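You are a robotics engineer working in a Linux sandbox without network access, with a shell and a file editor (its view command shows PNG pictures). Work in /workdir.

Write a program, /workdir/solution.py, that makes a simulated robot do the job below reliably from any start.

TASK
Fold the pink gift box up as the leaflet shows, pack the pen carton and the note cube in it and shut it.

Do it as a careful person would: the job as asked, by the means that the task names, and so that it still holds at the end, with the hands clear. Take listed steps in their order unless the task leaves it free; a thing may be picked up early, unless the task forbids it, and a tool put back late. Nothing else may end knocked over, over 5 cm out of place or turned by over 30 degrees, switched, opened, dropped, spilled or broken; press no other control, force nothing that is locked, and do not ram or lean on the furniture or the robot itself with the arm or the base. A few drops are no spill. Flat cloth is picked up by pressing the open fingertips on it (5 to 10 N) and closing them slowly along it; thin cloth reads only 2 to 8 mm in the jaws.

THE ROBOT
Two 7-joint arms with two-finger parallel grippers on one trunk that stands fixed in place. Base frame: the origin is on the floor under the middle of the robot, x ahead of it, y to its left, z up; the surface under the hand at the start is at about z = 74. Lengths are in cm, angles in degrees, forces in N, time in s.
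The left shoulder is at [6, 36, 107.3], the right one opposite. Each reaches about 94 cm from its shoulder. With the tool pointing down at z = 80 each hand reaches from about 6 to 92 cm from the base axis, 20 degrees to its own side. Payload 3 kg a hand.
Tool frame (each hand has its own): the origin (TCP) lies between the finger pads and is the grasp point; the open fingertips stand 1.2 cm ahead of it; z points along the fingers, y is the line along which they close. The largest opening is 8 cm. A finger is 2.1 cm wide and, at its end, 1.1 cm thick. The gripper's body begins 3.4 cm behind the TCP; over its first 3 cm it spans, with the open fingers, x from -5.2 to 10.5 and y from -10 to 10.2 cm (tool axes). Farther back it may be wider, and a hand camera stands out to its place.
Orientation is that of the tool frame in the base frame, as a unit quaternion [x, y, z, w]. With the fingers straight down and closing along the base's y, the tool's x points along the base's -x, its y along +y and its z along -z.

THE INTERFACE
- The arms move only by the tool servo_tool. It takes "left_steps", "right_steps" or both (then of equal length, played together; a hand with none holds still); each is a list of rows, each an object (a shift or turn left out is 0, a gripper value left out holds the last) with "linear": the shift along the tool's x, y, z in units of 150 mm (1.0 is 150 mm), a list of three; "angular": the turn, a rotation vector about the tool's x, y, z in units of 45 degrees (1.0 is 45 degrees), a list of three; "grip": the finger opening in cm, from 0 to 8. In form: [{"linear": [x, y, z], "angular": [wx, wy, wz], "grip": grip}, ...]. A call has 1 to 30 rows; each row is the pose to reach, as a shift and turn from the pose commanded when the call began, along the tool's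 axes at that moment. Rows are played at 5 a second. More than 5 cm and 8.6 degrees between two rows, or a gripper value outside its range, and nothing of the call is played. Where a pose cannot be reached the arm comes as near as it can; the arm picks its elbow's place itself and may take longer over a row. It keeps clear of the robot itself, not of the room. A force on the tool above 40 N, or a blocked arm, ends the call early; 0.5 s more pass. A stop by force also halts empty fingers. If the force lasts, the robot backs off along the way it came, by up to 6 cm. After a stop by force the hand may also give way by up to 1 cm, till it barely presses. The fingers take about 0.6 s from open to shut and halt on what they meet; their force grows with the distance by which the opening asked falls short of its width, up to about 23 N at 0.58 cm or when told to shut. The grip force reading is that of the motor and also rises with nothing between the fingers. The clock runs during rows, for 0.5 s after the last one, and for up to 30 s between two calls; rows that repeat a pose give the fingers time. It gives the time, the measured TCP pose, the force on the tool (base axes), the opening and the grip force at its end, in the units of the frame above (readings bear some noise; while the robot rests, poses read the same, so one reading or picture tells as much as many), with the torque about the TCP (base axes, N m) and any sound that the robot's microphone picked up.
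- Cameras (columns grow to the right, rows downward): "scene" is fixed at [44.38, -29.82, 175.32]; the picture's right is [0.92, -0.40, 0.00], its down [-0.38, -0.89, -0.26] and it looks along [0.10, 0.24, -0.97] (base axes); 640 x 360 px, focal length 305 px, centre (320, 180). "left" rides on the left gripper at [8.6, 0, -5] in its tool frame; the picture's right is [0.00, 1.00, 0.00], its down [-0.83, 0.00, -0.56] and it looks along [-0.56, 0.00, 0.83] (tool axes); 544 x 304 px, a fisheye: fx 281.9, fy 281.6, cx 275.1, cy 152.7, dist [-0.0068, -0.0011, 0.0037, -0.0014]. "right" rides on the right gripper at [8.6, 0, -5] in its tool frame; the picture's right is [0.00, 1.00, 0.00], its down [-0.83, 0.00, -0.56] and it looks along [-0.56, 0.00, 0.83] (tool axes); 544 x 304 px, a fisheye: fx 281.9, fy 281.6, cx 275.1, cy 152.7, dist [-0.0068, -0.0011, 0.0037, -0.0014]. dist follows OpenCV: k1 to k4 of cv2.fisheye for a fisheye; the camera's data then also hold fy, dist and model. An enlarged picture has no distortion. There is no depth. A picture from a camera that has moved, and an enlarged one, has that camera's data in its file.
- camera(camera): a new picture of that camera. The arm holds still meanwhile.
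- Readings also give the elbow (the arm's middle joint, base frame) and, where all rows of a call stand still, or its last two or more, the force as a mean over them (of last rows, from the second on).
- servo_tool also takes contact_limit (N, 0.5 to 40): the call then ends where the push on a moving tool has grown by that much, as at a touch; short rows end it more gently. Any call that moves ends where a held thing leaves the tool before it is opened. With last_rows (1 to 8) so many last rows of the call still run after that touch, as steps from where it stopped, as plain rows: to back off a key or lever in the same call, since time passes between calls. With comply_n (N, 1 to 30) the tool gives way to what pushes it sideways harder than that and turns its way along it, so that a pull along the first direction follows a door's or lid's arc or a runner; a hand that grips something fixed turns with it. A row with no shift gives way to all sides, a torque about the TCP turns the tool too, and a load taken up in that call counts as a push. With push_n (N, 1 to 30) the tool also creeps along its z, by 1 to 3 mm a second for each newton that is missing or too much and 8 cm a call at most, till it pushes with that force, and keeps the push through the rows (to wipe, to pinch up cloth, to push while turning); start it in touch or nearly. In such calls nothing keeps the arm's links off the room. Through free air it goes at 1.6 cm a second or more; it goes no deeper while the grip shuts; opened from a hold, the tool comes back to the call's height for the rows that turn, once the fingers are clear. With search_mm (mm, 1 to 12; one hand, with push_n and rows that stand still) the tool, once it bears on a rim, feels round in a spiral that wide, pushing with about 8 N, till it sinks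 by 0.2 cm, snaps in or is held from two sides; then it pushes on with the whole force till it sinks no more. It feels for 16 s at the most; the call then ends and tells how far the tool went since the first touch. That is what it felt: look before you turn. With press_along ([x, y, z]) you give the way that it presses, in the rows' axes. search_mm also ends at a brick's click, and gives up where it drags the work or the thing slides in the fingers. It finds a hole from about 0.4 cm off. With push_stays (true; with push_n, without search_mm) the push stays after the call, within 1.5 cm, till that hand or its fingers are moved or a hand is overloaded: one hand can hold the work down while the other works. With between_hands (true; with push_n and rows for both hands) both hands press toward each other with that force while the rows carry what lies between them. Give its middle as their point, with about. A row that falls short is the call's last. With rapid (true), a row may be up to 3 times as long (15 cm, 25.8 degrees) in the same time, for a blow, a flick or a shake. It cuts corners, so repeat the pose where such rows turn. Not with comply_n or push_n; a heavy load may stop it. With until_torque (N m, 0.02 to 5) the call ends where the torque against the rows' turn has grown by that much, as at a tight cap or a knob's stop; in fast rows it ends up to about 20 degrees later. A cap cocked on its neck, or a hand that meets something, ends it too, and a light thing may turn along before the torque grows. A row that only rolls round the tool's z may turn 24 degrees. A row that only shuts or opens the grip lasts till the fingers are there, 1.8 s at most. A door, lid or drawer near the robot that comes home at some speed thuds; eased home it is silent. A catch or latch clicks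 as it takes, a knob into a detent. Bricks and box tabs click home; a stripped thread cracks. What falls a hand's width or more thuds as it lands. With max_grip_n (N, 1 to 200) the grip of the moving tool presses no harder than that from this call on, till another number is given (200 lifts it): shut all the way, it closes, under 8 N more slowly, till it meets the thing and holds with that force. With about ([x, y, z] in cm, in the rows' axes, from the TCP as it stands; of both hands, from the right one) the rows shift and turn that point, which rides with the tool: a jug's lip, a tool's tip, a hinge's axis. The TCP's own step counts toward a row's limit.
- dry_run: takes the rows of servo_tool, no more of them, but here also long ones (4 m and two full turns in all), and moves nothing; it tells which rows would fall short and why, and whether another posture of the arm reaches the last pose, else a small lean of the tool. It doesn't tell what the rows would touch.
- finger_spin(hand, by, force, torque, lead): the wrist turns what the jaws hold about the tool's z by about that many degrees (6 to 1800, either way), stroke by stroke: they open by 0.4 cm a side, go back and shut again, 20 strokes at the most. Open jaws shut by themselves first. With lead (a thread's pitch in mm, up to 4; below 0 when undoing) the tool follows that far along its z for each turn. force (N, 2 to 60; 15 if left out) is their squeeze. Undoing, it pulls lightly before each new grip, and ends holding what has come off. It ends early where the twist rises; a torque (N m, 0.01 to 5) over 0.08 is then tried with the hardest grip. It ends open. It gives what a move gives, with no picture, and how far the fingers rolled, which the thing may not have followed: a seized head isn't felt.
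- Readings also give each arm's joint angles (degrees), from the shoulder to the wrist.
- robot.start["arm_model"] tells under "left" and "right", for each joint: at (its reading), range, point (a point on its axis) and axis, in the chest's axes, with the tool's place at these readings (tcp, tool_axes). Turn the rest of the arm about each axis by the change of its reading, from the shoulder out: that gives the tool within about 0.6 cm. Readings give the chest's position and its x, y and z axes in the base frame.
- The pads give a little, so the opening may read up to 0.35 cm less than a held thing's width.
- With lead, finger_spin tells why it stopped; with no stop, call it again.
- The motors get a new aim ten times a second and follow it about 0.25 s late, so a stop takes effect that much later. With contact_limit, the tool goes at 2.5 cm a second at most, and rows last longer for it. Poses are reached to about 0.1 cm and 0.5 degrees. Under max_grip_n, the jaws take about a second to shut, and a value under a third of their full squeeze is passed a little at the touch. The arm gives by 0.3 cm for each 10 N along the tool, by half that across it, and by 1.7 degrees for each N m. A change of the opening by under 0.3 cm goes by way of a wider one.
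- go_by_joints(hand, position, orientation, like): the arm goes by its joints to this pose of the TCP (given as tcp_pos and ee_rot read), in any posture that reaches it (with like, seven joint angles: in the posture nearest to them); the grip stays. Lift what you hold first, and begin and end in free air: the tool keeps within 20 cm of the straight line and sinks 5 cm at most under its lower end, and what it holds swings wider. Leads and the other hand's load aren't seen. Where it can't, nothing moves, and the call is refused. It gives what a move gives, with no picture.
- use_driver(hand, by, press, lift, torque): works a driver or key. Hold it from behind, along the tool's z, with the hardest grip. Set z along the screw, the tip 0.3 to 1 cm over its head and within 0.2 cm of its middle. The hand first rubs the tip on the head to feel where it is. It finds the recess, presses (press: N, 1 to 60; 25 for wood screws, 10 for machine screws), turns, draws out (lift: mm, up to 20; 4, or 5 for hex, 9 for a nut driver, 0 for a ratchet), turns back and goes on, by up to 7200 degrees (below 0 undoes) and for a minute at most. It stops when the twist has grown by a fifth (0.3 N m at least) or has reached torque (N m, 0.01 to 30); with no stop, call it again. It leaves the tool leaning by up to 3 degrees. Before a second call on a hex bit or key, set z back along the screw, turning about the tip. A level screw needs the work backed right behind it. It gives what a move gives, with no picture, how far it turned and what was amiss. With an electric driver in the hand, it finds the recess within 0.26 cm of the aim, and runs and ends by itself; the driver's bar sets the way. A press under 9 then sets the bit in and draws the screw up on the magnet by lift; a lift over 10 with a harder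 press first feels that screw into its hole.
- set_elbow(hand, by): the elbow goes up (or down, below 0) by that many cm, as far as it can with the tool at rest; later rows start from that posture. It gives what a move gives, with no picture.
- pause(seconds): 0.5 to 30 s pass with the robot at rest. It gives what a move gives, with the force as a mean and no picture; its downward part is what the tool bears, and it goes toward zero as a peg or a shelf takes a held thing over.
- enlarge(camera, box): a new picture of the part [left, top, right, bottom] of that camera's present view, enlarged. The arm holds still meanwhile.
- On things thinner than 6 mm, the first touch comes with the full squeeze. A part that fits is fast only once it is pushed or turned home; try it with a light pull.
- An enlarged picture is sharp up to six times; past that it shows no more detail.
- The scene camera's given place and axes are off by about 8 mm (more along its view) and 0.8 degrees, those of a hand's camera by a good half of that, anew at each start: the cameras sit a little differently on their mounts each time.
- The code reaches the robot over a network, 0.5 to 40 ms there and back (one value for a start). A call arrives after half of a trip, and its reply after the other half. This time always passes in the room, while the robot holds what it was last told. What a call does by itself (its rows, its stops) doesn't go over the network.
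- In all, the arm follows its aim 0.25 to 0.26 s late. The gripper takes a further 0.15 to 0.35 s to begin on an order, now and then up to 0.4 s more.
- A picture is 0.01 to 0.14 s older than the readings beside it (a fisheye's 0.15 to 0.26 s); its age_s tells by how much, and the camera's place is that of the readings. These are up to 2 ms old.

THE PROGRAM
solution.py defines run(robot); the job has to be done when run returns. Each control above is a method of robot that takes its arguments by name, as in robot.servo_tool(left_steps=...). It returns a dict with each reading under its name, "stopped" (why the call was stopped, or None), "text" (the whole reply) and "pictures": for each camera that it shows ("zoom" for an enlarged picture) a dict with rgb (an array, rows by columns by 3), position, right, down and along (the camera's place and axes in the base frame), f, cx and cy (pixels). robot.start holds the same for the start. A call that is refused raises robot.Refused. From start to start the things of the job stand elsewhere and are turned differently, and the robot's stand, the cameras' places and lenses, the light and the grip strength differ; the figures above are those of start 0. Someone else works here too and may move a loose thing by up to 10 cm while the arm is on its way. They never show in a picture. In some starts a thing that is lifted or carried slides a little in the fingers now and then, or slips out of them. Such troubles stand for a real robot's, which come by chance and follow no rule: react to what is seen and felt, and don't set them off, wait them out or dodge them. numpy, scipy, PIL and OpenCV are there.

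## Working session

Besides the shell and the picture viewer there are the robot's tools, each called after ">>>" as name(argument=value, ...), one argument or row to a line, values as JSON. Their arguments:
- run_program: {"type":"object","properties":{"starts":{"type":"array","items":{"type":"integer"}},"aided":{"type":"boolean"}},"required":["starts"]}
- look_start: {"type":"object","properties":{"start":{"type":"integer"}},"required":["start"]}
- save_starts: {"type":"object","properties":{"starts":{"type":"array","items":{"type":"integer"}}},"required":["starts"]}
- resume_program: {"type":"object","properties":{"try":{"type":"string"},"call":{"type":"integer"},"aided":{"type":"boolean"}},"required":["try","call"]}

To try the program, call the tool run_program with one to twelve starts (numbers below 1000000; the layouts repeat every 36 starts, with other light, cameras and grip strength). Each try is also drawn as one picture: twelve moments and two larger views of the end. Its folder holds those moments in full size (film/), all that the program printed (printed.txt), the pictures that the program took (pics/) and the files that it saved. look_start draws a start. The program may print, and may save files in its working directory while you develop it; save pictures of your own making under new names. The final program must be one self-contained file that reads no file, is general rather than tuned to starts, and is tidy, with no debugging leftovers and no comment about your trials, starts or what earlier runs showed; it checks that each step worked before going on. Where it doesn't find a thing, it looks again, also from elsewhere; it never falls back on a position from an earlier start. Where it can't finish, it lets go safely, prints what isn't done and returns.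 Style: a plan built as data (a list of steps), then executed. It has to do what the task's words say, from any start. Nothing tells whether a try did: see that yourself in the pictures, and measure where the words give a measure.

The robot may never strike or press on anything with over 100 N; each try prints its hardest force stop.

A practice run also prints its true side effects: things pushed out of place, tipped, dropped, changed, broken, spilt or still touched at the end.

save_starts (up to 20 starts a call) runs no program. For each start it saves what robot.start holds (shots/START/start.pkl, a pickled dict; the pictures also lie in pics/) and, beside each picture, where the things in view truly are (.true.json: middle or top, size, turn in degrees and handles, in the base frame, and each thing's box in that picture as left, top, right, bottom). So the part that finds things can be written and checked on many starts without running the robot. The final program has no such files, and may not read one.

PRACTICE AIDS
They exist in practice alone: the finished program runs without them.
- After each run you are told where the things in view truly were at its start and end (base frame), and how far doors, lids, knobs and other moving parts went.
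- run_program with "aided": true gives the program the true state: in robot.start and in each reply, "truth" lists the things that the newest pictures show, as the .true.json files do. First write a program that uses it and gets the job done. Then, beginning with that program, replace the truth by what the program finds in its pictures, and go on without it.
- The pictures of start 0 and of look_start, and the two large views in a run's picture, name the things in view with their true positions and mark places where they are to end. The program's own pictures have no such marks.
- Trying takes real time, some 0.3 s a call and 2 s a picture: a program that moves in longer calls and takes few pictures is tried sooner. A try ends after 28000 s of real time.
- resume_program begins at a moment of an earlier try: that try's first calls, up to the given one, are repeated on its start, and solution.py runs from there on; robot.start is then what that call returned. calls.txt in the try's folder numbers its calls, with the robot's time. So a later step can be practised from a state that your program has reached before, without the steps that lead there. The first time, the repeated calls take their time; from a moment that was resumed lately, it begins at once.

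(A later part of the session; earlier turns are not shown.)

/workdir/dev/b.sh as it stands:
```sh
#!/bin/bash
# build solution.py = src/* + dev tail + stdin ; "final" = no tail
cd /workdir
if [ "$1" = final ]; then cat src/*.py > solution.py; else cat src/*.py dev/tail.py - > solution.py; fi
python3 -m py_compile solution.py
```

```bash
cd /workdir; cat src/a_model.py; cat src/c_arms.py
```

```text
"""Fold the flat gift box, pack the pen carton and the note cube, and shut the lid.

Lengths are in cm and angles in degrees. The box frame has its origin on the table under the
middle of the box floor, u toward the right side wall, v toward the lid and z up. A hand and
the side of the box that it works on share a sign: LEFT is -1 and RIGHT is +1.
"""
import re
from collections import namedtuple
from contextlib import suppress
from itertools import product

import cv2
import numpy as np
from scipy import ndimage
from scipy.optimize import least_squares
from scipy.spatial.transform import Rotation

LEFT, RIGHT = -1, 1
SIDES = (LEFT, RIGHT)
NAME = {LEFT: "left", RIGHT: "right"}
TABLE = 74.0
SQUARE = -90.0
OVERHEAD = (0, 0, 200)


class Failed(Exception):
    """A step did not have the result that the next one needs."""


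class Blocked(Failed):
    """A hand ran into something."""


class OutOfReach(Failed):
    """An arm could not follow its path to the end."""


def require(condition, complaint):
    if not condition:
        raise Failed(complaint)


def cos_sin(angle):
    return np.cos(np.radians(angle)), np.sin(np.radians(angle))


def about(axis, angle):
    return Rotation.from_euler(axis, angle, degrees=True)


def wrapped(angle, period=360.0):
    return (angle + period / 2) % period - period / 2


def sweep(start, end, step):
    """Values from start to end, both included, at most step apart."""
    return np.linspace(start, end, int(np.ceil(abs(end - start) / step)) + 1)


class Place(namedtuple("Place", "x y yaw")):
    """Where a thing lies on the table."""

    def point(self, local):
        """Base coordinates of points given in the thing's own frame."""
        c, s = cos_sin(self.yaw)
        return np.asarray(local, float) @ np.array([[c, s, 0], [-s, c, 0], [0, 0, 1]]) + (self.x, self.y, TABLE)

    def local(self, point):
        c, s = cos_sin(self.yaw)
        return (np.asarray(point, float) - (self.x, self.y, TABLE)) @ np.array([[c, -s, 0], [s, c, 0], [0, 0, 1]])

    def distance(self, other):
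        return np.hypot(self.x - other.x, self.y - other.y)

    def same_as(self, other):
        return self.distance(other) < 0.6 and abs(wrapped(self.yaw - other.yaw)) < 2


# ---------------------------------------------------------------- the shapes of the things

CARD = 0.3
HALF_DEPTH, HALF_WIDTH, WALL, LID = 5.9, 9.83, 5.5, 11.45


def dense(corners, step=0.7):
    """A closed outline with points at most step apart."""
    corners = np.asarray(corners, float)
    return np.vstack([np.linspace(a, b, int(np.ceil(np.linalg.norm(b - a) / step)), endpoint=False)
                      for a, b in zip(corners, np.roll(corners, -1, 0))])


def mirrored(half):
    return half + [(-u, v) for u, v in reversed(half)]


def blank_panels():
    """Each panel's parent, a point on its crease, the crease's axis and its outline when flat."""
    panels = {
        "floor": (None, (0, 0), (1, 0), mirrored([(9.83, -5.9), (9.83, 5.9)])),
        "front": ("floor", (0, -5.9), (-1, 0), mirrored([(9.49, -5.9), (9.49, -11.4), (1.1, -11.4), (0.6, -10.5)])),
        "back": ("floor", (0, 5.9), (1, 0), mirrored([(9.49, 5.9), (9.49, 11.4)])),
        "lid": ("back", (0, 11.4), (1, 0), mirrored([(8.7, 11.4), (8.7, 22.85)])),
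        "flap": ("lid", (0, 22.85), (1, 0), mirrored([(8.2, 22.85), (8.2, 26.0), (7.7, 27.2), (6.5, 27.72)])),
    }
    ear = [(9.49, 6.15), (14.9, 6.15), (14.85, 9.7), (12.4, 11.05), (9.49, 11.2)]
    sided = {
        "front ear": ("front", 9.49, [(u, -v) for u, v in ear]),
        "back ear": ("back", 9.49, ear),
        "wing": ("lid", 8.7, [(8.7, 11.6), (10.2, 12.3), (11.8, 13.9), (13.25, 16.5), (13.25, 20.6), (8.7, 22.35)]),
        "outer": ("floor", 9.83, [(9.83, -5.9), (15.33, -5.9), (15.33, 5.9), (9.83, 5.9)]),
        "rim": ("outer", 15.33, [(15.33, -5.9), (16.0, -5.6), (16.0, 5.6), (15.33, 5.9)]),
        "inner": ("rim", 16.0, [(16.0, -5.6), (21.45, -5.3), (21.45, 5.3), (16.0, 5.6)]),
    }
    for side in SIDES:
        for name, (parent, crease, outline) in sided.items():
            parent = (parent, side) if parent in sided else parent
            panels[name, side] = (parent, (side * crease, 0), (0, -side), [(side * u, v) for u, v in outline])
    return {name: (parent, np.array([*point, 0.0]), np.array([*axis, 0.0]), np.pad(dense(outline), ((0, 0), (0, 1))))
            for name, (parent, point, axis, outline) in panels.items()}


PANELS = blank_panels()


def box_faces(place, folds, eye):
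    """The outline of each panel's face that is turned to the eye, for these crease angles."""
    frames, faces = {None: (np.eye(3), np.array([0, 0, CARD / 2]))}, []
    eye = place.local(eye)
    for name, (parent, point, axis, outline) in PANELS.items():
        turn, shift = frames[parent]
        fold = cv2.Rodrigues(axis * np.radians(folds.get(name, 0.0)))[0]
        turn, shift = frames[name] = turn @ fold, shift + turn @ (point - fold @ point)
        facing = np.clip((eye - shift) @ turn[:, 2], -1, 1) * CARD / 2
        faces.append(place.point(outline @ turn.T + shift + facing * turn[:, 2]))
    return faces


def block_faces(size, foot=0.0):
    """The six outlines of a block that stands on the table, from this height up."""
    x, y = size[0] / 2, size[1] / 2
    low, high = (np.array([(-x, -y, z), (x, -y, z), (x, y, z), (-x, y, z)]) for z in (foot, size[2]))
    sides = [[low[k - 1], low[k], high[k], high[k - 1]] for k in range(4)]
    return [dense(face, 0.4) for face in (low, high, *sides)]


Item = namedtuple("Item", "name size colour colour_from period hand")
Item.__doc__ = "A thing to pack: its colour shows from a height up, and it looks the same after a turn by period."
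PEN = Item("pen carton", (15.0, 4.2, 1.7), "blue", 0.0, 180, LEFT)
CUBE = Item("note cube", (5.1, 5.1, 2.4), "yellow", 1.8, 90, RIGHT)
ITEMS = (PEN, CUBE)


# ---------------------------------------------------------------- moving

Way = namedtuple("Way", "tip turn grip", defaults=(None, None, None))
Way.__doc__ = "A place for the fingertips, an orientation and an opening; what is left out stays."
STILL = Way()
TIP = np.array([0, 0, 1.2])
DOWN = Rotation.from_quat([0, 1, 0, 0])
SHOULDER = {LEFT: np.array([6.0, 36.0]), RIGHT: np.array([6.0, -36.0])}
EASY_REACH, HAND_LENGTH = 76.5, 22.0
EASY_POSTURE = [10, 10, 0, 125, 0, 40, 10]
ELBOW_ASIDE = [-85, 30, 85, 150, -55, 30, 50]
ELBOW_OUT = [-45, 35, 75, 148, -50, 35, -25]
WRIST_OVER = [-13, 5, 50, 142, -100, 15, 37]
UPPER_ARM, FOREARM, WRIST = 2, 4, 5
FULL_GRIP = 200


def hand_axes(fingers, camera):
    """The orientation with the fingers along one direction and the camera on the side of the other."""
    z = np.array(fingers, float) / np.linalg.norm(fingers)
    y = np.cross(z, camera) / np.linalg.norm(np.cross(z, camera))
    return Rotation.from_matrix(np.stack([np.cross(y, z), y, z], 1))


def upright(u, v):
    return hand_axes((0, 0, -1), (u, v, 0))


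def from_side(side, pitch):
    c, s = cos_sin(pitch)
    return hand_axes((-side * c, 0, -s), (0, 0, 1))


def from_front(pitch):
    c, s = cos_sin(pitch)
    return hand_axes((0, c, -s), (0, 1, 0))


def along_wall(side, angle, lean=0.0):
    """Jaws astride a front wall that stands at this angle, with the camera out to one side."""
    c, s = cos_sin(angle)
    return hand_axes((0, c, -s), (side, 0, 0)) * about("y", -lean)


FACING = upright(0, -1)


def tilt_and_roll(side, turn):
    """An orientation as a tilt from straight down and a roll that lies within the wrist's range."""
    fingers = turn.apply([0, 0, 1])
    axis = np.cross([0, 0, -1], fingers)
    tilt = axis / (np.linalg.norm(axis) + 1e-12) * np.degrees(np.arctan2(np.linalg.norm(axis), -fingers[2]))
    camera = (Rotation.from_rotvec(-tilt, degrees=True) * turn).apply([1, 0, 0])
    return np.array([*tilt[:2], wrapped(np.degrees(np.arctan2(-side * camera[1], -camera[0])) - 55) + 55])


def orientation(side, values):
    return Rotation.from_rotvec([*values[:2], 0], degrees=True) * about("z", side * values[2]) * DOWN


def reaching(side, point):
    """The tilt that keeps the wrist within easy reach while the fingertips are at this point."""
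    out = np.asarray(point)[:2] - SHOULDER[side]
    angle = np.arcsin(np.clip((np.linalg.norm(out) - EASY_REACH) / HAND_LENGTH, 0, 0.6))
    return Rotation.from_rotvec(np.array([out[1], -out[0], 0]) / np.linalg.norm(out) * angle)


def corner_drop(turn, opening=0.0):
    """How far the fingertips' lowest corner lies below their middle."""
    return abs(turn.as_matrix()[2]) @ (1.05, opening / 2 + 1.1, 0)


class Arms:
    """Turns paths of Ways into rows, and keeps track of what each hand was last told."""

    def __init__(self, robot):
        self.robot, self.reading, self.clicks = robot, robot.start, 0
        self.aim = {side: self.pose(side) for side in SIDES}

    def pose(self, side):
        turn = Rotation.from_quat(self.reading[NAME[side] + "_ee_rot"])
        return Way(np.array(self.reading[NAME[side] + "_tcp_pos"]) + turn.apply(TIP), turn)

    def gap(self, side):
        return self.reading[NAME[side] + "_finger_gap"]

    def holds(self, side):
        return self.gap(side) > 0.12 and self.reading[NAME[side] + "_gripper_force"] > 5

    def force(self, side):
        return np.array(self.reading[NAME[side] + "_contact_force"])

    def shifted(self, side, shift, grip=None):
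        return Way(self.aim[side].tip + shift, None, grip)

    def rows(self, side, path, speed):
        tip, turn, _ = self.aim[side]
        rows = []
        for way in path:
            next_tip, next_turn = (tip if way.tip is None else way.tip), (turn if way.turn is None else way.turn)
            start, end = tilt_and_roll(side, turn), tilt_and_roll(side, next_turn)
            swing = np.linalg.norm(end[:2] - start[:2]) * 0.4 + np.linalg.norm(end - start)
            count = max(1, int(np.ceil(max(np.linalg.norm(next_tip - tip) / speed, swing / 8.4) - 1e-6)))
            rows += [Way(tip + (next_tip - tip) * part, orientation(side, start + (end - start) * part), way.grip)
                     for part in np.arange(1, count + 1) / count]
            tip, turn = next_tip, next_turn
        return rows

    def steps(self, side, rows):
        tip, turn, _ = self.aim[side]
        steps = []
        for row in rows:
            shift = row.tip - row.turn.apply(TIP) - tip + turn.apply(TIP)
            steps.append({"linear": (turn.inv().apply(shift) / 15).tolist(),
                          "angular": ((turn.inv() * row.turn).as_rotvec(degrees=True) / 45).tolist()})
            if row.grip is not None:
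                steps[-1]["grip"] = float(np.clip(row.grip, 0, 8))
        return steps

    def together(self, paths, speed=4.5, dodges=3, **options):
        """Play a path for each hand, at most speed cm a row. Tells whether the paths were played to their end.

        Where the wrists would meet, an empty hand leans outward about its fingertips and goes on.
        """
        rows = {side: self.rows(side, path, speed) for side, path in paths.items()}
        count = max(map(len, rows.values()))
        rows = {side: own + own[-1:] * (count - len(own)) for side, own in rows.items()}
        for first in range(0, count, 30):
            chunk = {side: own[first:first + 30] for side, own in rows.items()}
            self.reading = self.robot.servo_tool(
                **{NAME[side] + "_steps": self.steps(side, own) for side, own in chunk.items()}, **options)
            text, stop = self.reading["text"], self.reading["stopped"] or ""
            self.clicks += "heard: click" in text
            short = "short by" in text or "as far as the arm can" in text
            self.aim.update({side: self.pose(side) if stop or short else own[-1] for side, own in chunk.items()})
            crowded = re.search(r"(left|right) hand out of reach.*row (\d+): the arm would meet the other", text)
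            side = crowded and (LEFT if crowded[1] == "left" else RIGHT)
            if crowded and dodges and not self.holds(side):
                rest = {hand: own[first + int(crowded[2]) - 1:] for hand, own in rows.items()}
                rest[side] = [row._replace(turn=about("x", 6 * side) * row.turn) for row in rest[side]]
                return self.together(rest, speed, dodges - 1, **options)
            if short:
                raise OutOfReach("a pose is out of the arm's reach")
            jolt = re.search(r"stopped in row (\d+).*passed its limit", text)
            if jolt:
                self.aim = {side: self.pose(side) for side in SIDES}
                rest = {side: own[first + max(0, int(jolt[1]) - 2):] for side, own in rows.items()}
                return "contact_limit" not in options and self.go_on_gently(rest, options)
            if stop and "as much as was asked" not in stop and "left the tool" not in stop:
                raise Blocked("the arm was blocked")
            if stop:
                return False
        return True

    def go_on_gently(self, paths, options):
        """After a jolt, try the rest of the way slowly; only a hand that is held up again counts as blocked."""
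        self.together(paths, 1.0, contact_limit=16, **options)
        if any(np.linalg.norm(self.aim[side].tip - path[-1].tip) > 0.6 for side, path in paths.items()):
            raise Blocked("the hand was blocked")
        return True

    def move(self, side, *path, speed=4.5, **options):
        return self.together({side: list(path)}, speed, **options)

    def settle(self, paths, speed=4.5):
        """Play paths that end in free air, and go on from where the hands then truly are."""
        self.together({side: [*path, STILL, STILL] for side, path in paths.items()}, speed)
        for side in paths:
            self.aim[side] = Way(self.pose(side).tip, self.aim[side].turn)

    def stage(self, side, *path, speed=4.5):
        self.settle({side: path}, speed)

    def grip(self, side, opening):
        """Open or shut the jaws and give the opening that they reach."""
        if not self.move(side, *[Way(grip=opening)] * 3):
            self.move(side, *[Way(grip=opening)] * 3)
        return self.gap(side)

    def wait(self, seconds):
        self.reading = self.robot.pause(seconds=seconds)

    def joint(self, side, number):
        return self.reading[NAME[side] + "_joint angles"][number]

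    def swing(self, side, way, posture):
        """Go through free air to a pose, in the posture nearest to these joint angles if that can be had."""
        try:
            self.reading = self.robot.go_by_joints(hand=NAME[side], position=(way.tip - way.turn.apply(TIP)).tolist(),
                                                   orientation=way.turn.as_quat().tolist(), like=posture)
            self.aim[side] = self.pose(side)
        except self.robot.Refused:
            self.stage(side, way)

    def adopt(self, side, posture):
        """Take up a posture, given for a hand without roll, and leave the hand where it is."""
        roll = tilt_and_roll(side, self.aim[side].turn)[2]
        self.swing(side, self.aim[side], [*posture[:-1], float(posture[-1] - roll)])

    def ease(self, side):
        """Give the arm its usual posture again if elbow or wrist have wandered."""
        if max(abs(self.joint(side, UPPER_ARM)), abs(self.joint(side, FOREARM))) > 24:
            self.adopt(side, EASY_POSTURE)

    def keep_wrist_bent(self, side):
        """Put the elbow aside if the wrist is about to straighten, for there it may flip over."""
        if self.joint(side, WRIST) < 27:
            self.adopt(side, ELBOW_ASIDE)
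```

```bash
cd /workdir; cat dev/tail.py; cat src/d_job.py; cat dev/s.sh
```

```text
# ======== DEV TAIL
import pickle,traceback,time as _t
np.set_printoptions(precision=2,suppress=True,linewidth=220,formatter={'float_kind':lambda x:'%g'%(round(x,2)+0)})
def log(*a): print(*a,file=open('log.txt','a'))
class Spy:
    def __init__(s,r,n0=0): s.r=r; s.start=r.start; s.Refused=r.Refused; s.n=n0; s.T={}; s.seen=[]; s.job=None; s.note(r.start); s.verbose=True; s.t=0
    def note(s,r):
        t=r.get('truth')
        if t:
            if isinstance(t,dict): t=t.get('things',[])
            s.seen=[]
            for x in t:
                n=x['name'].replace('pink gift box ','').replace('pink gift box','box'); s.T[n]=x; s.seen.append(n)
    def __getattr__(s,name):
        f=getattr(s.r,name)
        def call(**k):
            try: r=f(**k)
            except s.Refused as e: log('! REFUSED',name,str(e)[:150]); raise
            s.n+=1; s.note(r); s.t=r.get('time_s',s.t)
            if name in('servo_tool','go_by_joints','set_elbow'):
                msg=[l[:150] for l in r['text'].split('\n') if not l.startswith(('time_s','left_','right_','chest','left joints','right joints','stops so far'))]
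                msg=['TOUCH' if 'as much as was asked' in m else m for m in msg]
                B=s.job.box or ROOM; o=[]
                for h in ('left','right'):
                    if h+'_steps' in k or k.get('hand')==h:
                        R=Rotation.from_quat(r[h+'_ee_rot']); F=about('z',-B.yaw).apply(r[h+'_contact_force'])
                        q=B.local(np.array(r[h+'_tcp_pos'])+R.apply(TIP)); o.append(f"{h[0]}({q[0]:.1f},{q[1]:.1f},{q[2]:.{2 if abs(q[2])<.7 else 1}f})"+(f" F{F.round()}" if np.linalg.norm(F)>2.5 else '')+f" g{r[h+'_finger_gap']}"+(f" J{np.round(r[h+'_joint angles']).astype(int)}" if msg and msg!=['TOUCH'] else ''))
                    elif np.linalg.norm(r[h+'_contact_force'])>4: o.append(f"[{h[0]}F{about('z',-B.yaw).apply(r[h+'_contact_force']).round()}]")
                print(s.n,*[f"{h[0]} {np.round(r[h+'_joint angles']).astype(int).tolist()} {r[h+'_gripper_force']}" for h in ('left','right')],name,file=open('jlog.txt','a'))
                log('!' if msg and msg!=['TOUCH'] else ' ',f'#{s.n}',*o,*msg,s.angles())
            return r
        return call
    def angles(s,full=False):
        A={''.join(w[0] for w in n.split()):round(s.T[n]['now']) for n in sorted(s.seen) if 'now' in s.T[n]}
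        old=s.__dict__.setdefault('old',{}); d={k:v for k,v in A.items() if abs(v-old.get(k,0))>(-1 if full and v else 1)}; old.update(d)
        b=s.T.get('box'); bb=b and (b['centre'][0],b['centre'][1],b['yaw'],b['tilt']); out=''
        if bb and (full or np.abs(np.subtract(bb,s.__dict__.get('ob',(0,0,0,0)))).max()>.25): s.ob=bb; out='box%s '%(bb,)
        return out+' '.join(f'{k}={v}' for k,v in d.items())
def _wrap(name,show):
    f=globals()[name]
    def g(*a,**k):
        r=f(*a,**k); log('   ',name,show(a,r)); return r
    globals()[name]=g
def _err(p,n,per=360):
    t=SPY.T.get(n)
    return np.array(p).round(1) if not t else f"{np.array(p).round(1)} err {np.array([p.x-t['centre'][0],p.y-t['centre'][1],wrapped(p.yaw-t['yaw'],per)]).round(1)}"
_wrap('fit_box',lambda a,r:f"{_err(r[0],'box')} share {r[2]:.2f} { {k:round(r[1][k]) for k in a[2]} }")
_wrap('calibrate',lambda a,r:f"{_err(r[0],'box')} share {r[1]:.2f} {a[2][LEFT]} {a[2][RIGHT]}")
_wrap('fit_item',lambda a,r:f"{_err(r[0],a[0].name,a[0].period)} share {r[1]:.2f}")
_wrap('search_item',lambda a,r:f"{a[0].name} {_err(r[1],a[0].name,a[0].period)} score {r[0]:.2f}")
_wrap('packed',lambda a,r:r)
_wrap('lid_stands_open',lambda a,r:r)
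_wrap('press_lid_home',lambda a,r:r)
_wrap('pen_in_fingers',lambda a,r:r if r is None else a[0].box.local(r))
_wrap('search_box',lambda a,r:_err(r,'box'))
def dev(robot,first=0,last=None,state=None,n0=0,plan=None,peek=True):
    global SPY
    SPY=Spy(robot,n0); job=SPY.job=Job(SPY)
    if state:
        import base64,zlib
        S=pickle.loads(zlib.decompress(base64.b64decode(state)))
        for k in ('box','edge_place','flat_place','work_place'): S[k]=Place(*S[k])
        S['items']={it:Place(*S['items'][it.name]) for it in ITEMS}
        job.arms.aim={s:Way(p,Rotation.from_quat(q)) for s,(p,q) in S.pop('aim').items()}
        A=S.pop('anchor'); job.__dict__.update(S)
        if A:
            job.anchor=Anchor(job,*A[:4])
            if len(A)>4: job.anchor.frame=Place(*A[4])
    for number,(title,step,*d) in list(enumerate(plan or PLAN))[first:last]:
        if job.table is not None:
            S={k:v for k,v in job.__dict__.items() if k not in('robot','arms')}
            for k in ('box','edge_place','flat_place','work_place'): S[k]=tuple(S[k])
            S['items']={it.name:tuple(p) for it,p in job.items.items()}; S['aim']={s:(w.tip,w.turn.as_quat()) for s,w in job.arms.aim.items()}
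            S['anchor']=job.anchor and (job.anchor.side,job.anchor.u,job.anchor.lean,job.anchor.out,tuple(job.anchor.frame))
            pickle.dump(S,open(f'state_{number}_{SPY.n}.pkl','wb'))
        n=SPY.n
        if peek and number>4: SPY.camera(camera='scene')
        log(f'== {number} {title} after call {n} t={SPY.t}',SPY.angles(True))
        try: step(job,*d)
        except Exception as e:
            log('FAILED',number,title,repr(e),traceback.format_exc()[-700:] if not isinstance(e,Failed) else ''); print('FAILED',title,e); break
        if step is survey: log('   places',np.array([job.edge_place,job.flat_place,job.work_place])[:,:2].round(1).tolist())
    else:
        if peek: SPY.camera(camera='scene')
        log('== END',SPY.n,SPY.t,SPY.angles(True))
    return job


# ---------------------------------------------------------------- what is known of the scene

ROOM = Place(0.0, 0.0, SQUARE)
GRASP_DEPTH, HOVER = 0.95, 12
HAND_OUTLINES = [dense([(-x0, -y, 0), (x1, -y, 0), (x1, y, 0), (-x0, y, 0)], 3)
                 for x0, x1, y in ((2.5, 2.5, 10.3), (5.5, 11, 2), (5, 5, 5))]


class Job:
    """The robot, and all that has been seen of the table, the box and the things to pack."""

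    def __init__(self, robot):
        self.robot, self.arms = robot, Arms(robot)
        self.mounts = {LEFT: np.zeros(6), RIGHT: np.zeros(6), "scene": np.zeros(6)}
        self.box, self.folds, self.anchor = None, {}, None
        self.items = {}
        self.table = self.furniture = self.front = None
        self.edge_place = self.flat_place = self.work_place = None

    def at(self, u, v, z, turn=None, grip=None, frame=None):
        """A Way given in the box frame."""
        frame = frame or self.box
        return Way(frame.point((u, v, z)), turn and about("z", frame.yaw) * turn, grip)

    def look(self, camera):
        name = NAME.get(camera, camera)
        return View(self.robot.camera(camera=name)["pictures"][name], self.mounts[camera])

    def look_with_both(self):
        return [self.look(side) for side in SIDES]

    def overview(self, x, y, height, spread, outward):
        """Pictures from both hands, held high on either side of a spot."""
        turns = {side: upright(side, 0) if outward else FACING for side in SIDES}
        self.arms.settle({side: [self.at(side * spread - y, x, height, turns[side], 8, ROOM)] for side in SIDES})
        return self.look_with_both()

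    def locate_blank(self, views):
        """Update the flat box's place, searching the whole table if it is not where it was."""
        place, _, share = fit_box(self.box, {}, {}, views)
        if share < 0.6:
            _, place = search_blank(views + [self.look("scene")])
            place, _, share = fit_box(place, {}, {}, views)
        require(share > 0.5, "the flat box is not in sight")
        self.box = place


def first_gap(line, coordinates):
    """The coordinate at which a line of map cells first leaves the table."""
    return coordinates[np.argmin(np.append(line[:-1], False))]


def map_table(job, views, close_views):
    """Find the table's front edge and what stands round the free part, and choose the places to work at."""
    blank = footprint(box_faces(job.box, {}, OVERHEAD)) > 0
    x, y, _ = job.box.point((0, 4, 0))
    row, column = np.searchsorted(MAP_X, x), np.searchsorted(MAP_Y, y)
    job.table, near = table_top(views, blank), table_top(close_views, blank)
    free = job.table & open_air([view for view in views if view.mount is not job.mounts["scene"]], 3)
    front = np.median([first_gap(near[row::-1, c], MAP_X[row::-1]) for c in range(column - 50, column + 50)])
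    front += CELL / 2
    rows = np.flatnonzero((MAP_X > front + 8) & (MAP_X < front + 28))
    left = np.median([first_gap(job.table[r, column:], MAP_Y[column:]) for r in rows])
    right = np.median([first_gap(free[r, column::-1], MAP_Y[column::-1]) for r in rows])
    middle = min(max(0.0, right + 47.5), left - 36)
    columns = np.flatnonzero(abs(MAP_Y - middle) < 14)
    back = np.percentile([first_gap(job.table[row:, c], MAP_X[row:]) for c in columns], 30)
    unknown = ~job.table & (MAP[..., 0] > front + 6) & (MAP[..., 1] < left - 4)
    job.furniture = ndimage.binary_opening(unknown, np.ones((5, 5))) | (MAP[..., 1] < right - 3.5)
    job.front, job.edge_place = front, Place(np.clip(38.5, front + 8.4, front + 9.6), middle, SQUARE)
    job.flat_place = Place(max(front + 6, min(47.0, back - 36)), middle, SQUARE)
    job.work_place = Place(max(front + 7.5, min(55.0, back - 29)), middle, SQUARE)


def survey(job):
    """Find the blank, the two things and the free part of the table, and calibrate the hand cameras."""
    views = [View(job.robot.start["pictures"][NAME.get(camera, camera)], mount) for camera, mount in job.mounts.items()]
    for x, y in ((38, 0), (50, 12), (50, -12)):
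        first = job.overview(x, y, 36, 24, outward=False)
        views += first + [job.look("scene")]
        score, job.box = search_blank(views)
        if score > 0.6:
            break
    require(score > 0.6, "the flat box is not in sight")
    x, y, _ = job.box.point((0, 4, 0))
    second = job.overview(min(x, 62), np.clip(y, -10, 15), 28, 23, outward=True)
    third = job.overview(min(x - 2, 62), np.clip(y, -10, 15), 16, 16, outward=False)
    views += second + third
    job.box = search_blank(second)[1]
    job.box, share = calibrate(job.box, first + second + third, job.mounts)
    require(share > 0.6, "the flat box does not match its pattern")

    map_table(job, views, second)
    for item in ITEMS:
        job.items[item] = find_item(job, item, views)


# ---------------------------------------------------------------- the pen carton and the note cube

def find_item(job, item, views):
    """Search these pictures for the item; failing that, look again from other places."""
    for x, y in ((None, None), (45, -item.hand * 12), (62, -item.hand * 12), (50, item.hand * 8)):
        if x is not None:
            views = job.overview(x, y, 36, 24, outward=False) + [job.look("scene")]
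        score, place = search_item(item, views, job.table)
        if score > 0.5:
            return place
    raise Failed(f"the {item.name} is not in sight")


def grasp_turn(job, item, place, roll, lean):
    """Of the ways to straddle the item, the one clear of furniture and shoulder that is nearest to the given roll."""
    furniture = ndimage.binary_dilation(job.furniture, iterations=4)

    def cost(heading):
        own = tilt_and_roll(item.hand, upright(*cos_sin(heading)))[2]
        hand = Place(place.x, place.y, heading)
        body = footprint([hand.point(outline) for outline in HAND_OUTLINES])
        wrist = hand.point(((HAND_LENGTH + HOVER) * cos_sin(lean)[1], 0, 0))[:2]
        cramped = max(0.0, 31 - np.linalg.norm(wrist - SHOULDER[item.hand]))
        strain = 4 * max(0, -65 - own) + 1000 * (not -100 < own < 200)
        return abs(own - roll) + strain + 3 * (furniture & (body > 0)).sum() + 80 * cramped

    heading = min(place.yaw + np.arange(0, 360, item.period), key=cost)
    return upright(*cos_sin(heading)) * about("y", -lean)


def needed_lean(job, item, place, roll):
    """How far the hand must lean about its closing line to reach the item."""
    turn = grasp_turn(job, item, place, roll, 0)
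    out = np.array([place.x, place.y]) - SHOULDER[item.hand]
    share = -turn.apply([1, 0, 0])[:2] @ out / np.linalg.norm(out)
    lacking = max(0.0, np.linalg.norm(out) - EASY_REACH) / HAND_LENGTH
    return np.sign(share) * np.degrees(np.arcsin(min(0.55, lacking / max(abs(share), 0.3))))


def holding(job, item):
    """Do the jaws stand as wide as the item?"""
    return abs(job.arms.gap(item.hand) - item.size[1] + 0.1) < 0.45


def hover_over(job, item, roll, lean):
    """Bring the open hand over the item, following it if it has been moved."""
    arms, side = job.arms, item.hand
    for _ in range(5):
        place = job.items[item]
        tilt = max(lean, needed_lean(job, item, place, roll), key=abs)
        turn = grasp_turn(job, item, place, roll, tilt)
        above = Way(place.point((0, 0, 1)) - HOVER * turn.apply([0, 0, 1]), turn, 8)
        arms.stage(side, Way(np.append(above.tip[:2], max(above.tip[2], arms.aim[side].tip[2])), turn, 8), above)
        arms.keep_wrist_bent(side)
        view = job.look(side)
        score, seen = search_item(item, [view], job.table)
        seen, share = fit_item(item, seen, [view])
        if score < 0.5 or share < 0.4:
            job.items[item] = find_item(job, item, [view, job.look("scene")])
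            continue
        job.items[item] = seen
        if seen.distance(place) < 2.5 and abs(wrapped(seen.yaw - place.yaw, item.period)) < 15:
            return about("z", wrapped(seen.yaw - place.yaw, item.period)) * turn, tilt
    raise Failed(f"the {item.name} cannot be made out")


def pick_up(job, item, roll, lean=0.0, off_middle=0.0):
    """Grasp the item, this far from its middle on the camera's side, and lift it a little. Gives the hand's lean."""
    arms, side = job.arms, item.hand
    for _ in range(4):
        turn, tilt = hover_over(job, item, roll, lean)
        spot = job.items[item].point((0, 0, 0)) + off_middle * turn.apply([1, 0, 0]) * (1, 1, 0)
        grasp = Way(spot + (0, 0, item.size[2] - GRASP_DEPTH))
        if arms.move(side, Way(spot + (0, 0, 4.5), turn), grasp, speed=1.5, contact_limit=8):
            arms.grip(side, 0)
            if holding(job, item) and arms.move(side, Way(spot + (0, 0, 4.5)), speed=2) and holding(job, item):
                return tilt
        arms.grip(side, 8)
        arms.move(side, arms.shifted(side, (0, 0, 10)))
    raise Failed(f"the {item.name} cannot be picked up")


def free_spot(job, item, taken):
    """Where the item can wait, off the taken cells: where it lies, or else the nearest such place."""
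    now, work = job.items[item], job.work_place
    room = ndimage.distance_transform_edt(~job.furniture) * CELL
    handy = (room > 7.5) & (item.hand * (work.y - MAP[..., 1]) > 22)
    reach = np.linalg.norm(MAP - SHOULDER[item.hand], axis=-1)
    handy &= (reach > 42) & (reach < EASY_REACH)
    outline = block_faces(item.size)[0]
    cell = np.searchsorted(MAP_X, now.x), np.searchsorted(MAP_Y, now.y)
    if handy[cell] and room[cell] > 11 and not (taken & (footprint([now.point(outline)]) > 0)).any():
        return now
    barred = ndimage.binary_dilation(taken, iterations=2) | ~ndimage.binary_erosion(job.table, iterations=2)
    spots = []
    for yaw in (0, 90):
        shape = footprint([Place(0, 0, yaw).point(outline)], (-8, -8), (33, 33))
        free = handy & (cv2.dilate(barred.astype(np.uint8), shape) == 0)
        spots += [(np.hypot(x - now.x, y - now.y) + 0.15 * x + 8 * max(0, 12 - own), Place(x, y, yaw))
                  for (x, y), own in zip(MAP[free], room[free])]
    require(spots, f"there is no room for the {item.name}")
    return min(spots)[1]


def taken_cells(job):
    """The cells that the blank and the low-reaching hands will pass over."""
    route = blank_route(job)
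    faces = [face for place in route[:-4:3] + route[-4:] for face in box_faces(place, {}, OVERHEAD)]
    aside, behind = abs(MAP[..., 1] - job.work_place.y), MAP[..., 0] - job.work_place.x
    lanes = (aside < 35.5) & (behind < 12) | (aside < 25) & (behind < 16)
    return ndimage.binary_dilation(footprint(faces) > 0, iterations=7) | lanes


def set_aside(job, item):
    """Move the item out of the way of the folding, unless it already is."""
    arms, side = job.arms, item.hand
    for _ in range(6):
        spot = free_spot(job, item, taken_cells(job))
        if spot is job.items[item]:
            return
        lean = pick_up(job, item, 20)
        turn = grasp_turn(job, item, spot, tilt_and_roll(side, arms.aim[side].turn)[2], lean)
        if arms.move(side, Way(spot.point((0, 0, 4)), turn), speed=3) and holding(job, item):
            arms.move(side, Way(spot.point((0, 0, item.size[2] - GRASP_DEPTH + 0.05))), speed=1, contact_limit=6)
        arms.grip(side, 8)
        arms.stage(side, arms.shifted(side, (0, 0, 14)))
        view = job.look(side)
        job.items[item] = fit_item(item, find_item(job, item, [view]), [view])[0]
        if job.items[item].distance(spot) < 1.2:
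            return
    raise Failed(f"the {item.name} cannot be set aside")


# ---------------------------------------------------------------- bringing the blank to the table's edge

BLANK_MIDDLE = (0, 5, 0)
FINGER, SKIM = 1.3, 0.13
PUSH_POINTS = [((-17.8, 5.55), (0, -1)), ((18.5, -5.45), (0, 1)), ((8.2, 24.8), (-1, 0)),
               ((-14.87, -8.6), (1, 0)), ((11.3, -11.1), (0, 1)), ((13.25, 18.5), (-1, 0))]
PIVOTS = [(u, v, 0) for u in (-7, -3.5, 0, 3.5, 7) for v in (-3, 0.5, 4, 8.5, 14)]
Turn = namedtuple("Turn", "side pivot finger push places")


def turned(place, pivot, angle):
    yaw = place.yaw + angle
    return Place(*(place.point(pivot) - Place(0, 0, yaw).point(pivot))[:2], yaw)


def plan_turn(job, box):
    """The best stroke for turning the blank toward square: one hand is the pivot, the other pushes an edge round.

    A fingertip that grazes the table jams when it moves away from its shoulder, so the stroke ends before it would.
    PUSH_POINTS holds points of the outline with the way to push there, for a turn to the left.
    """
    needed = wrapped(SQUARE - box.yaw)
    side = LEFT if needed > 0 else RIGHT
    goal, turns = job.edge_place.point(BLANK_MIDDLE), []
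    leeway = max(2.0, abs(box.point(BLANK_MIDDLE)[1] - goal[1]))
    for (point, push), pivot in product(PUSH_POINTS, PIVOTS):
        point, push = (np.array([-side * u, v, 0]) for u, v in (point, push))
        finger, pin, places = point - FINGER * push, box.point(pivot), []
        if -side * np.cross(point - pivot, push)[2] < 14 or pin[0] < job.front + 3:
            continue
        for angle in sweep(0, needed, 2):
            place = turned(box, pivot, angle)
            arm, out = place.point(finger) - pin, place.point(finger)[:2] - SHOULDER[side]
            away = side * (arm[1] * out[0] - arm[0] * out[1]) / np.linalg.norm(arm) / np.linalg.norm(out)
            if away > -0.15 or np.linalg.norm(out) > EASY_REACH + 4 or -side * arm[1] < 17:
                break
            places.append(place)
            off = place.point(BLANK_MIDDLE) - goal
            astray = 12 * max(0, 1.5 - off[0]) + 8 * max(0, off[0] - 9, abs(off[1]) - leeway)
            cost = astray + np.linalg.norm(off) - abs(angle)
            if abs(angle) >= min(10, abs(needed)):
                turns.append((cost - 15 * (angle == needed), Turn(side, pivot, finger, push, places[:])))
    require(turns, "the flat box cannot be turned from where it lies")
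    return min(turns, key=lambda entry: entry[0])[1]


def askew(box):
    return abs(wrapped(box.yaw - SQUARE)) > 7


def pull_goal(job, box):
    """Where a pull can take the square blank: to the edge, and toward the middle as far as the fingertips slide."""
    slant = 2 * max(0.0, box.x - job.edge_place.x)
    return job.edge_place._replace(y=box.y + np.clip(job.edge_place.y - box.y, -slant, slant))


def blank_route(job):
    """The places that the blank will pass on its way to the edge and from there to the working place."""
    places = [job.box]
    while askew(places[-1]):
        places += plan_turn(job, places[-1]).places
    return places + [pull_goal(job, places[-1]), job.flat_place, job.work_place]


def fingertip(side, point, height):
    """Shut fingers whose lowest corner is at this height over a point of the table."""
    turn = reaching(side, point) * about("z", SQUARE) * upright(side, 0)
    return Way(np.array([*point[:2], TABLE + height + corner_drop(turn)]), turn, 0)


def set_fingertips_down(job, points):
    """Lower both hands till they hover at these points, unless a last look shows that the blank has been moved."""
    arms, before = job.arms, job.box
    arms.settle({side: [fingertip(side, points[side], 12)] for side in SIDES})
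    for side in SIDES:
        arms.ease(side)
    job.locate_blank(job.look_with_both())
    if not job.box.same_as(before):
        return False
    arms.settle({side: [fingertip(side, points[side], 1.2)] for side in SIDES})
    arms.settle({side: [fingertip(side, points[side], 0.55)] for side in SIDES}, 0.3)
    return True


def skim(job, paths):
    """Lead fingertips through these points, clear of the table but below the card's top, trimming their height."""
    arms, count = job.arms, len(next(iter(paths.values())))
    cuts = [0, 1, 2, *range(4, count, 4), count]
    for first, last in zip(cuts, cuts[1:]):
        ways = {side: [fingertip(side, point, SKIM) for point in path[first:last]] for side, path in paths.items()}
        if not arms.together(ways, 0.45, contact_limit=15):
            return
        for side in paths:
            high = arms.pose(side).tip[2] - arms.aim[side].tip[2]
            if high > 0.08 and arms.force(side)[2] > 3:
                return
            arms.aim[side].tip[2] += 0.8 * high


def line(start, end, step=0.8):
    return np.linspace(start, end, max(3, len(sweep(0, np.linalg.norm(np.subtract(end, start)), step))))


def turn_blank(job):
    """Pin the blank with one fingertip and push it round that point with the other."""
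    side, pivot, finger, push, places = plan_turn(job, job.box)
    start, pin = job.box.point(finger - 1.4 * push), job.box.point(pivot)
    if set_fingertips_down(job, {side: start, -side: pin}):
        job.arms.move(-side, fingertip(-side, pin, CARD - 0.2), speed=0.2)
        job.box = places[-1]
        skim(job, {side: [*line(start, places[0].point(finger)), *(place.point(finger) for place in places[1:])]})


def pull_blank(job):
    """Draw the blank forward with a fingertip behind each side flap, which also squares it."""
    goal = pull_goal(job, job.box)
    x = max(job.box.point((side * 17.5, 8.2, 0))[0] for side in SIDES)
    y = job.box.point((0, x - job.box.x, 0))[1]
    starts = {side: (x, y - side * 17.5) for side in SIDES}
    if set_fingertips_down(job, starts):
        job.box = goal
        paths = [line(starts[side], goal.point((side * 17.5, 6.65, 0))[:2]) for side in SIDES]
        count = max(map(len, paths))
        skim(job, {side: np.linspace(path[0], path[-1], count) for side, path in zip(SIDES, paths)})


def push_blank_back(job):
    """Push on the front wall's edge, from beyond the table, when too much of the blank hangs over."""
    arms, goal = job.arms, job.box._replace(x=job.edge_place.x)
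    arms.stage(RIGHT, job.at(14, -10, 13, upright(0.5, 1), 6), job.at(0, -13, 4, upright(0, 1)))
    arms.move(RIGHT, job.at(0, -13, -0.5), job.at(0, -12.45, -0.5, frame=goal), STILL, speed=0.6)
    arms.move(RIGHT, job.at(0, -13, 1, frame=goal), job.at(0, -13, 10, frame=goal), job.at(14, -8, 13, upright(0.5, 1)))
    job.box = goal


def slide_to_edge(job):
    """Turn the blank square and slide it till its front wall hangs over the table's edge."""
    arms = job.arms
    for _ in range(14):
        if askew(job.box):
            stroke = turn_blank
        elif job.box.x > min(job.edge_place.x + 0.8, job.front + 10):
            stroke = pull_blank
        elif job.box.x < min(job.edge_place.x - 0.6, max(job.front + 6, 37)):
            stroke = push_blank_back
        else:
            return
        with suppress(Blocked):
            stroke(job)
        arms.settle({side: [arms.shifted(side, (0, 0, max(0, TABLE + 12 - arms.aim[side].tip[2]))),
                            fingertip(side, job.box.point(BLANK_MIDDLE) - (0, side * 19, 0), 14)] for side in SIDES})
        job.locate_blank(job.look_with_both())
    raise Failed("the flat box cannot be slid to the table's edge")
#!/bin/bash
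# s.sh N: short summary of the last N tries: warnings, bad fits, state at some steps, failure context
cd /workdir; for d in $(ls -d runs/* | tail -${1:-1}); do echo "$d"; python3 - $d <<'P'
import sys,re
L=open(sys.argv[1]+'/log.txt').read().split('\n'); step=''
fail=[i for i,l in enumerate(L) if l.startswith('FAILED')]
lo=max([i for i,l in enumerate(L) if l.startswith('== ')]) if fail else 10**9
for i,l in enumerate(L):
    if i>=lo: print(l[:330 if l[:1] in '!F' else 170]); continue
    if l.startswith('== '):
        step=l.split()[1]
        if step in('0','4','END'): print(l[:200])
        if step=='29': print('  ',re.findall(r'(?:llw|rlw|tf|\bl)=-?\d+',l))
    elif 'places' in l: print(l)
    elif l.startswith('!') and 'click' not in l: print(step,l[:300])
    elif 'err' in l and 'search' not in l:
        e=[float(x) for x in re.search(r'err \[([^\]]*)',l).group(1).split()]; sh=float(re.search(r'share ([\d.]+)',l).group(1))
        if (max(abs(e[0]),abs(e[1]))>.45 or abs(e[2])>1.6 or sh<.5) and step not in('31',) and "'outer'" not in l: print(step,l[:130])
    elif l.startswith('  #'):
        F=[abs(float(x)) for m in re.findall(r'F\[([^\]]*)',l) for x in m.split()]
        if F and max(F)>27: print(step,l[:170])
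    elif 'packed False' in l or 'pen_in_fingers None' in l: print(step,l)
P
done
```

```bash
cd /workdir; for d in runs/09[2346]*; do [ -f $d/log.txt ] && { echo $d; awk '/^== 31/{f=1} f' $d/log.txt | cut -c1-170 | sed -n '1p;4,16p'; }; done 2>/dev/null | tail -120; echo "def run(robot): dev(robot,peek=False)" | dev/b.sh
```

```text
runs/093_start70
== 31 shut the lid after call 303 t=655.1 box(54.6, 9.0, -90.0, 0) lbe=90 lfe=90 liw=98 llw=95 low=90 lwt=81 rbe=90 rfe=90 riw=98 rlw=95 row=90 rwt=81
  #306 r(0.0,-6.2,5.8) g3.98 
  #307 l(0.0,2.1,9.0) F[-2 0 5] g0.01 bw=89 l=55 tf=47
  #308 r(-0.0,-12.1,12.9) g3.99 
    fit_box [54.5 8.8 -89.6] err [0 -0.1 0.4] share 0.86 {'lid': 55, 'flap': 49}
    fit_box [54.3 9.2 -89.8] err [-0.2 0.3 0.2] share 0.78 {'lid': 54}
  #311 [lF[1 6 6]] r(-0.2,-4.6,9.1) F[-1 -5 -1] g3.99 l=52 tf=111
    fit_box [54.4 9.2 -89.8] err [-0.2 0.3 0.2] share 0.79 {'lid': 51}
    bend_flap_under True
  #313 l(-0.1,1.1,7.8) F[1 7 6] g0.01 r(-0.3,-5.6,6.6) F[0 -5 -3] g3.99 bw=91 l=66 tf=114
  #314 [lF[0 1 4]] r(-0.1,-8.9,3.9) g3.99 l=69 tf=101
  #315 l(-0.1,0.0,5.9) F[0 3 9] g0.01 box(54.0, 8.8, -90.0, 0) l=91 tf=89
  #316 r(-0.2,-7.4,4.0) g3.99 TOUCH 
    press_lid_home True
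runs/093_start71
== 31 shut the lid after call 330 t=711.9 box(49.5, 4.4, -90.0, 0) lbe=90 lfe=90 liw=98 llw=91 low=90 lwt=81 rbe=90 rfe=90 riw=99 rlw=95 row=90 rwt=81
  #333 r(-0.1,-6.2,5.7) F[-1 -2 2] g4.01 fw=89
  #334 l(0.2,2.4,8.9) F[-2 1 3] g0.0 bw=91 l=52 tf=47
  #335 r(0.2,-12.0,13.0) g4.01 
    fit_box [49.4 4.3 -90.6] err [-0.1 -0.1 -0.6] share 0.89 {'lid': 54, 'flap': 45}
    fit_box [49.5 4.5 -90.5] err [0 0.1 -0.5] share 0.60 {'lid': 53}
  #338 [lF[0 5 4]] r(0.1,-4.6,10.3) F[-1 -6 1] g4.01 box(49.8, 4.4, -90.0, 0) tf=94
    fit_box [49.8 4.5 -90.7] err [0 0.1 -0.7] share 0.61 {'lid': 52}
    bend_flap_under True
  #340 l(0.1,2.0,8.0) F[0 4 2] g0.0 r(-0.0,-5.6,8.2) F[1 -5 1] g4.02 TOUCH box(50.2, 4.4, -90.0, 0) l=65 tf=83
  #341 r(0.1,-8.6,4.0) g4.02 box(50.3, 4.4, -91.0, 0) tf=56
  #342 l(0.2,6.9,22.2) g0.0 r(0.1,-14.6,12.0) g4.02 box(49.6, 4.5, -91.0, 0) l=34
  #343 r(23.9,-11.9,19.9) g4.02 
  #344 l(0.2,6.9,22.1) g8.02 
runs/096_start23
== 31 shut the lid after call 306 t=659.2 box(54.9, -0.2, -90.0, 0) lbe=90 lfe=90 liw=99 llw=95 low=90 lwt=80 rbe=90 rfe=90 riw=99 rlw=95 row=90 rwt=80
  #309 r(-0.1,-6.2,5.8) g4.0 
  #310 l(-0.1,2.0,8.9) F[0 1 5] g0.0 bw=89 l=57 tf=47
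  #311 r(0.0,-12.0,12.8) g4.0 
    fit_box [54.7 -0.3 -89.9] err [-0.1 -0.1 0.1] share 0.85 {'lid': 57, 'flap': 48}
    fit_box [54.7 0 -90] err [-0.1 0.2 0] share 0.64 {'lid': 55}
  #314 [lF[-1 5 4]] r(-0.1,-4.7,8.9) F[1 -7 0] g4.0 l=55 tf=108
    fit_box [54.9 0 -89.7] err [-0.1 0.1 0.3] share 0.68 {'lid': 54}
  #316 l(-0.1,0.9,7.6) F[-2 7 7] g0.0 r(-0.0,-5.7,6.6) F[0 -6 -2] g4.0 box(55.2, -0.4, -90.0, 0) bw=91 l=69 tf=106
  #317 r(-0.1,-9.0,3.9) g4.0 l=72 tf=100
  #318 l(0.0,-0.2,5.8) F[-1 4 11] g0.0 box(54.7, -0.5, -90.0, 0) l=91 tf=89
  #319 r(-0.0,-7.0,4.0) g4.0 TOUCH 
    press_lid_home True
  #320 l(0.1,7.1,22.5) g0.0 r(-0.1,-15.0,11.1) g4.0 
runs/096_start31
== 31 shut the lid after call 311 t=643.7 box(56.2, 0.0, -90.0, 0) lbe=90 lfe=90 liw=98 llw=95 low=90 lwt=81 rbe=90 rfe=90 riw=98 rlw=96 row=90 rwt=81
  #314 r(-0.0,-6.3,5.6) g3.99 
  #315 l(0.1,1.9,9.1) F[0 1 3] g0.0 bw=90 l=55 tf=48
  #316 r(0.2,-11.9,13.1) g3.99 
    fit_box [56.1 0 -89.9] err [-0.1 -0.1 0.1] share 0.86 {'lid': 55, 'flap': 50}
    fit_box [56.2 0.3 -89.9] err [0 0.2 0.1] share 0.60 {'lid': 54}
  #319 [lF[-1 5 3]] r(0.1,-4.7,9.0) F[0 -6 1] g3.99 l=52 tf=107
    fit_box [56.4 0.3 -90.3] err [0 0.2 -0.3] share 0.63 {'lid': 52}
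  #321 l(-0.0,1.0,7.7) F[-1 6 6] g0.0 r(0.1,-5.7,6.6) F[-1 -5 -3] g3.99 box(56.6, 0.0, -90.0, 0) l=69 tf=104
  #322 r(0.2,-8.9,4.2) g3.98 l=72 tf=100
  #323 l(0.1,-0.2,5.8) F[-1 1 11] g0.0 box(56.1, 0.0, -90.0, 0) l=91 tf=89
  #324 r(0.2,-6.9,4.1) g3.98 TOUCH 
    press_lid_home True
  #325 l(0.0,7.1,22.4) g0.0 r(0.2,-15.1,10.9) g3.98 
runs/096_start50
== 31 shut the lid after call 300 t=646.7 box(50.5, 0.1, -90.0, 0) lbe=90 lfe=90 liw=98 llw=96 low=90 lwt=81 rbe=90 rfe=90 riw=98 rlw=96 row=90 rwt=81
  #303 r(-0.0,-6.4,5.7) g4.0 
  #304 l(0.0,2.1,9.0) g0.0 bw=89 l=54 tf=48
  #305 r(-0.0,-12.0,13.1) g4.0 box(50.2, 0.1, -90.0, 0) 
    fit_box [50.1 0.1 -90] err [-0.1 0 0] share 0.85 {'lid': 53, 'flap': 49}
    fit_box [50.2 0 -89.9] err [0 -0.1 0.1] share 0.66 {'lid': 53}
  #308 [lF[0 5 6]] r(-0.1,-4.7,8.9) F[0 -4 -1] g3.98 l=51 tf=110
    fit_box [50.1 0 -89.9] err [-0.1 -0.1 0.1] share 0.63 {'lid': 51}
  #310 l(0.0,1.2,7.8) F[1 7 6] g0.0 r(0.0,-5.7,6.5) F[0 -5 -2] g4.0 bw=91 l=66 tf=114
  #311 r(-0.1,-9.1,4.0) g4.0 box(49.9, 0.2, -90.0, 0) l=69 tf=100
  #312 l(0.0,0.1,5.9) F[-2 1 11] g0.0 box(49.4, 0.2, -90.0, 0) l=91 tf=89
  #313 r(-0.2,-7.4,4.0) g4.0 TOUCH fw=89
    press_lid_home True
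  #314 l(0.1,7.2,22.5) g0.0 r(-0.0,-15.0,11.0) g4.0 
runs/096_start55
== 31 shut the lid after call 315 t=655.5 box(55.2, -0.2, -91.0, 0) lbe=90 lfe=90 liw=98 llw=92 low=90 lwt=81 rbe=90 rfe=90 riw=99 rlw=99 row=90 rwt=80
  #318 r(-0.1,-6.2,5.8) g4.0 
  #319 l(-0.2,2.2,8.9) F[-2 2 4] g0.0 bw=90 l=55 tf=47
  #320 r(-0.1,-12.1,12.9) g4.0 
    fit_box [55.1 -0.3 -91.2] err [0 -0.1 -0.2] share 0.90 {'lid': 56, 'flap': 48}
    fit_box [55.1 -0.3 -91.1] err [0 -0.1 -0.1] share 0.65 {'lid': 56}
  #323 [lF[0 5 5]] r(-0.1,-4.7,8.8) F[0 -5 -1] g4.0 tf=108
    fit_box [55.4 -0.2 -90.9] err [0 0 0.1] share 0.66 {'lid': 54}
  #325 l(-0.2,1.1,7.7) F[0 8 7] g0.0 r(-0.0,-5.6,6.6) F[0 -5 -2] g4.0 l=68 tf=112
  #326 r(-0.0,-9.1,3.9) g4.0 l=71 tf=100
  #327 l(-0.3,-0.0,5.9) F[0 4 13] g0.0 box(54.8, -0.3, -91.0, 0) l=91 tf=89
  #328 r(-0.2,-7.3,4.1) g4.0 TOUCH fw=89
    press_lid_home True
  #329 l(-0.3,7.2,22.6) g0.0 r(0.1,-15.0,10.9) g4.0 
runs/096_start57
== 31 shut the lid after call 319 t=671.0 box(55.0, 0.1, -90.0, 0) lbe=90 lfe=90 liw=98 llw=94 low=90 lwt=82 rbe=90 rfe=90 riw=98 rlw=95 row=90 rwt=81
  #322 r(0.0,-6.3,5.8) g3.98 
  #323 l(0.3,2.1,9.2) F[1 1 3] g0.02 box(54.9, 0.0, -91.0, 0) bw=88 l=56 tf=48
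  #324 r(0.1,-12.1,13.0) g3.98 
    fit_box [54.8 -0.1 -91.1] err [-0.1 -0.2 -0.1] share 0.83 {'lid': 54, 'flap': 52}
    fit_box [54.9 0.2 -91.2] err [0 0.1 -0.2] share 0.57 {'lid': 51}
  #327 [lF[0 6 6]] r(0.0,-4.8,8.9) F[0 -5 -1] g3.98 l=53 tf=106
    fit_box [54.9 0.2 -91.4] err [0 0.1 -0.4] share 0.58 {'lid': 49}
  #329 l(0.1,1.0,7.9) F[-1 7 5] g0.02 r(0.1,-5.6,6.6) F[1 -6 -3] g4.01 bw=90 l=68 tf=111
  #330 r(-0.1,-9.1,4.0) g4.01 box(54.6, -0.1, -91.0, 0) l=70 tf=100
  #331 l(0.1,-0.2,5.9) F[-2 1 7] g0.02 box(54.2, -0.1, -91.0, 0) l=91 tf=88
  #332 r(-0.0,-7.5,3.9) g4.01 TOUCH 
    press_lid_home True
  #333 l(0.0,7.0,22.4) g0.02 r(0.1,-15.0,11.0) g4.01 
runs/096_start63
== 31 shut the lid after call 303 t=644.6 box(53.2, -0.2, -90.0, 0) lbe=90 lfe=90 liw=98 llw=94 low=90 lwt=81 rbe=90 rfe=90 riw=99 rlw=95 row=90 rwt=80
  #306 r(0.1,-6.3,5.5) g4.0 
  #307 l(0.0,2.0,9.0) F[-1 0 3] g0.0 bw=88 l=58 tf=48
  #308 r(0.0,-11.9,12.9) g4.0 
    fit_box [53.1 -0.4 -90] err [0 -0.2 0] share 0.85 {'lid': 56, 'flap': 51}
    fit_box [53.1 0 -90] err [0 0.2 0] share 0.67 {'lid': 55}
  #311 [lF[0 6 5]] r(-0.1,-4.7,8.7) F[-2 -6 0] g3.97 l=56 tf=107
    fit_box [53.3 0 -89.6] err [-0.1 0.2 0.4] share 0.67 {'lid': 53}
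  #313 l(0.0,1.1,7.7) F[0 7 5] g0.0 r(-0.1,-5.7,6.5) F[0 -5 -2] g3.99 box(53.5, -0.5, -90.0, 0) bw=90 l=70 tf=103
  #314 [lF[0 0 5]] r(-0.1,-8.9,3.8) g4.02 l=72 tf=99
  #315 l(0.0,-0.2,5.8) F[-3 0 10] g0.0 box(52.8, -0.5, -90.0, 0) l=92 tf=88
  #316 r(-0.1,-7.4,3.8) g4.02 TOUCH 
    press_lid_home True
  #317 l(-0.0,6.8,22.6) g0.0 r(-0.2,-15.0,11.1) g4.02 
```

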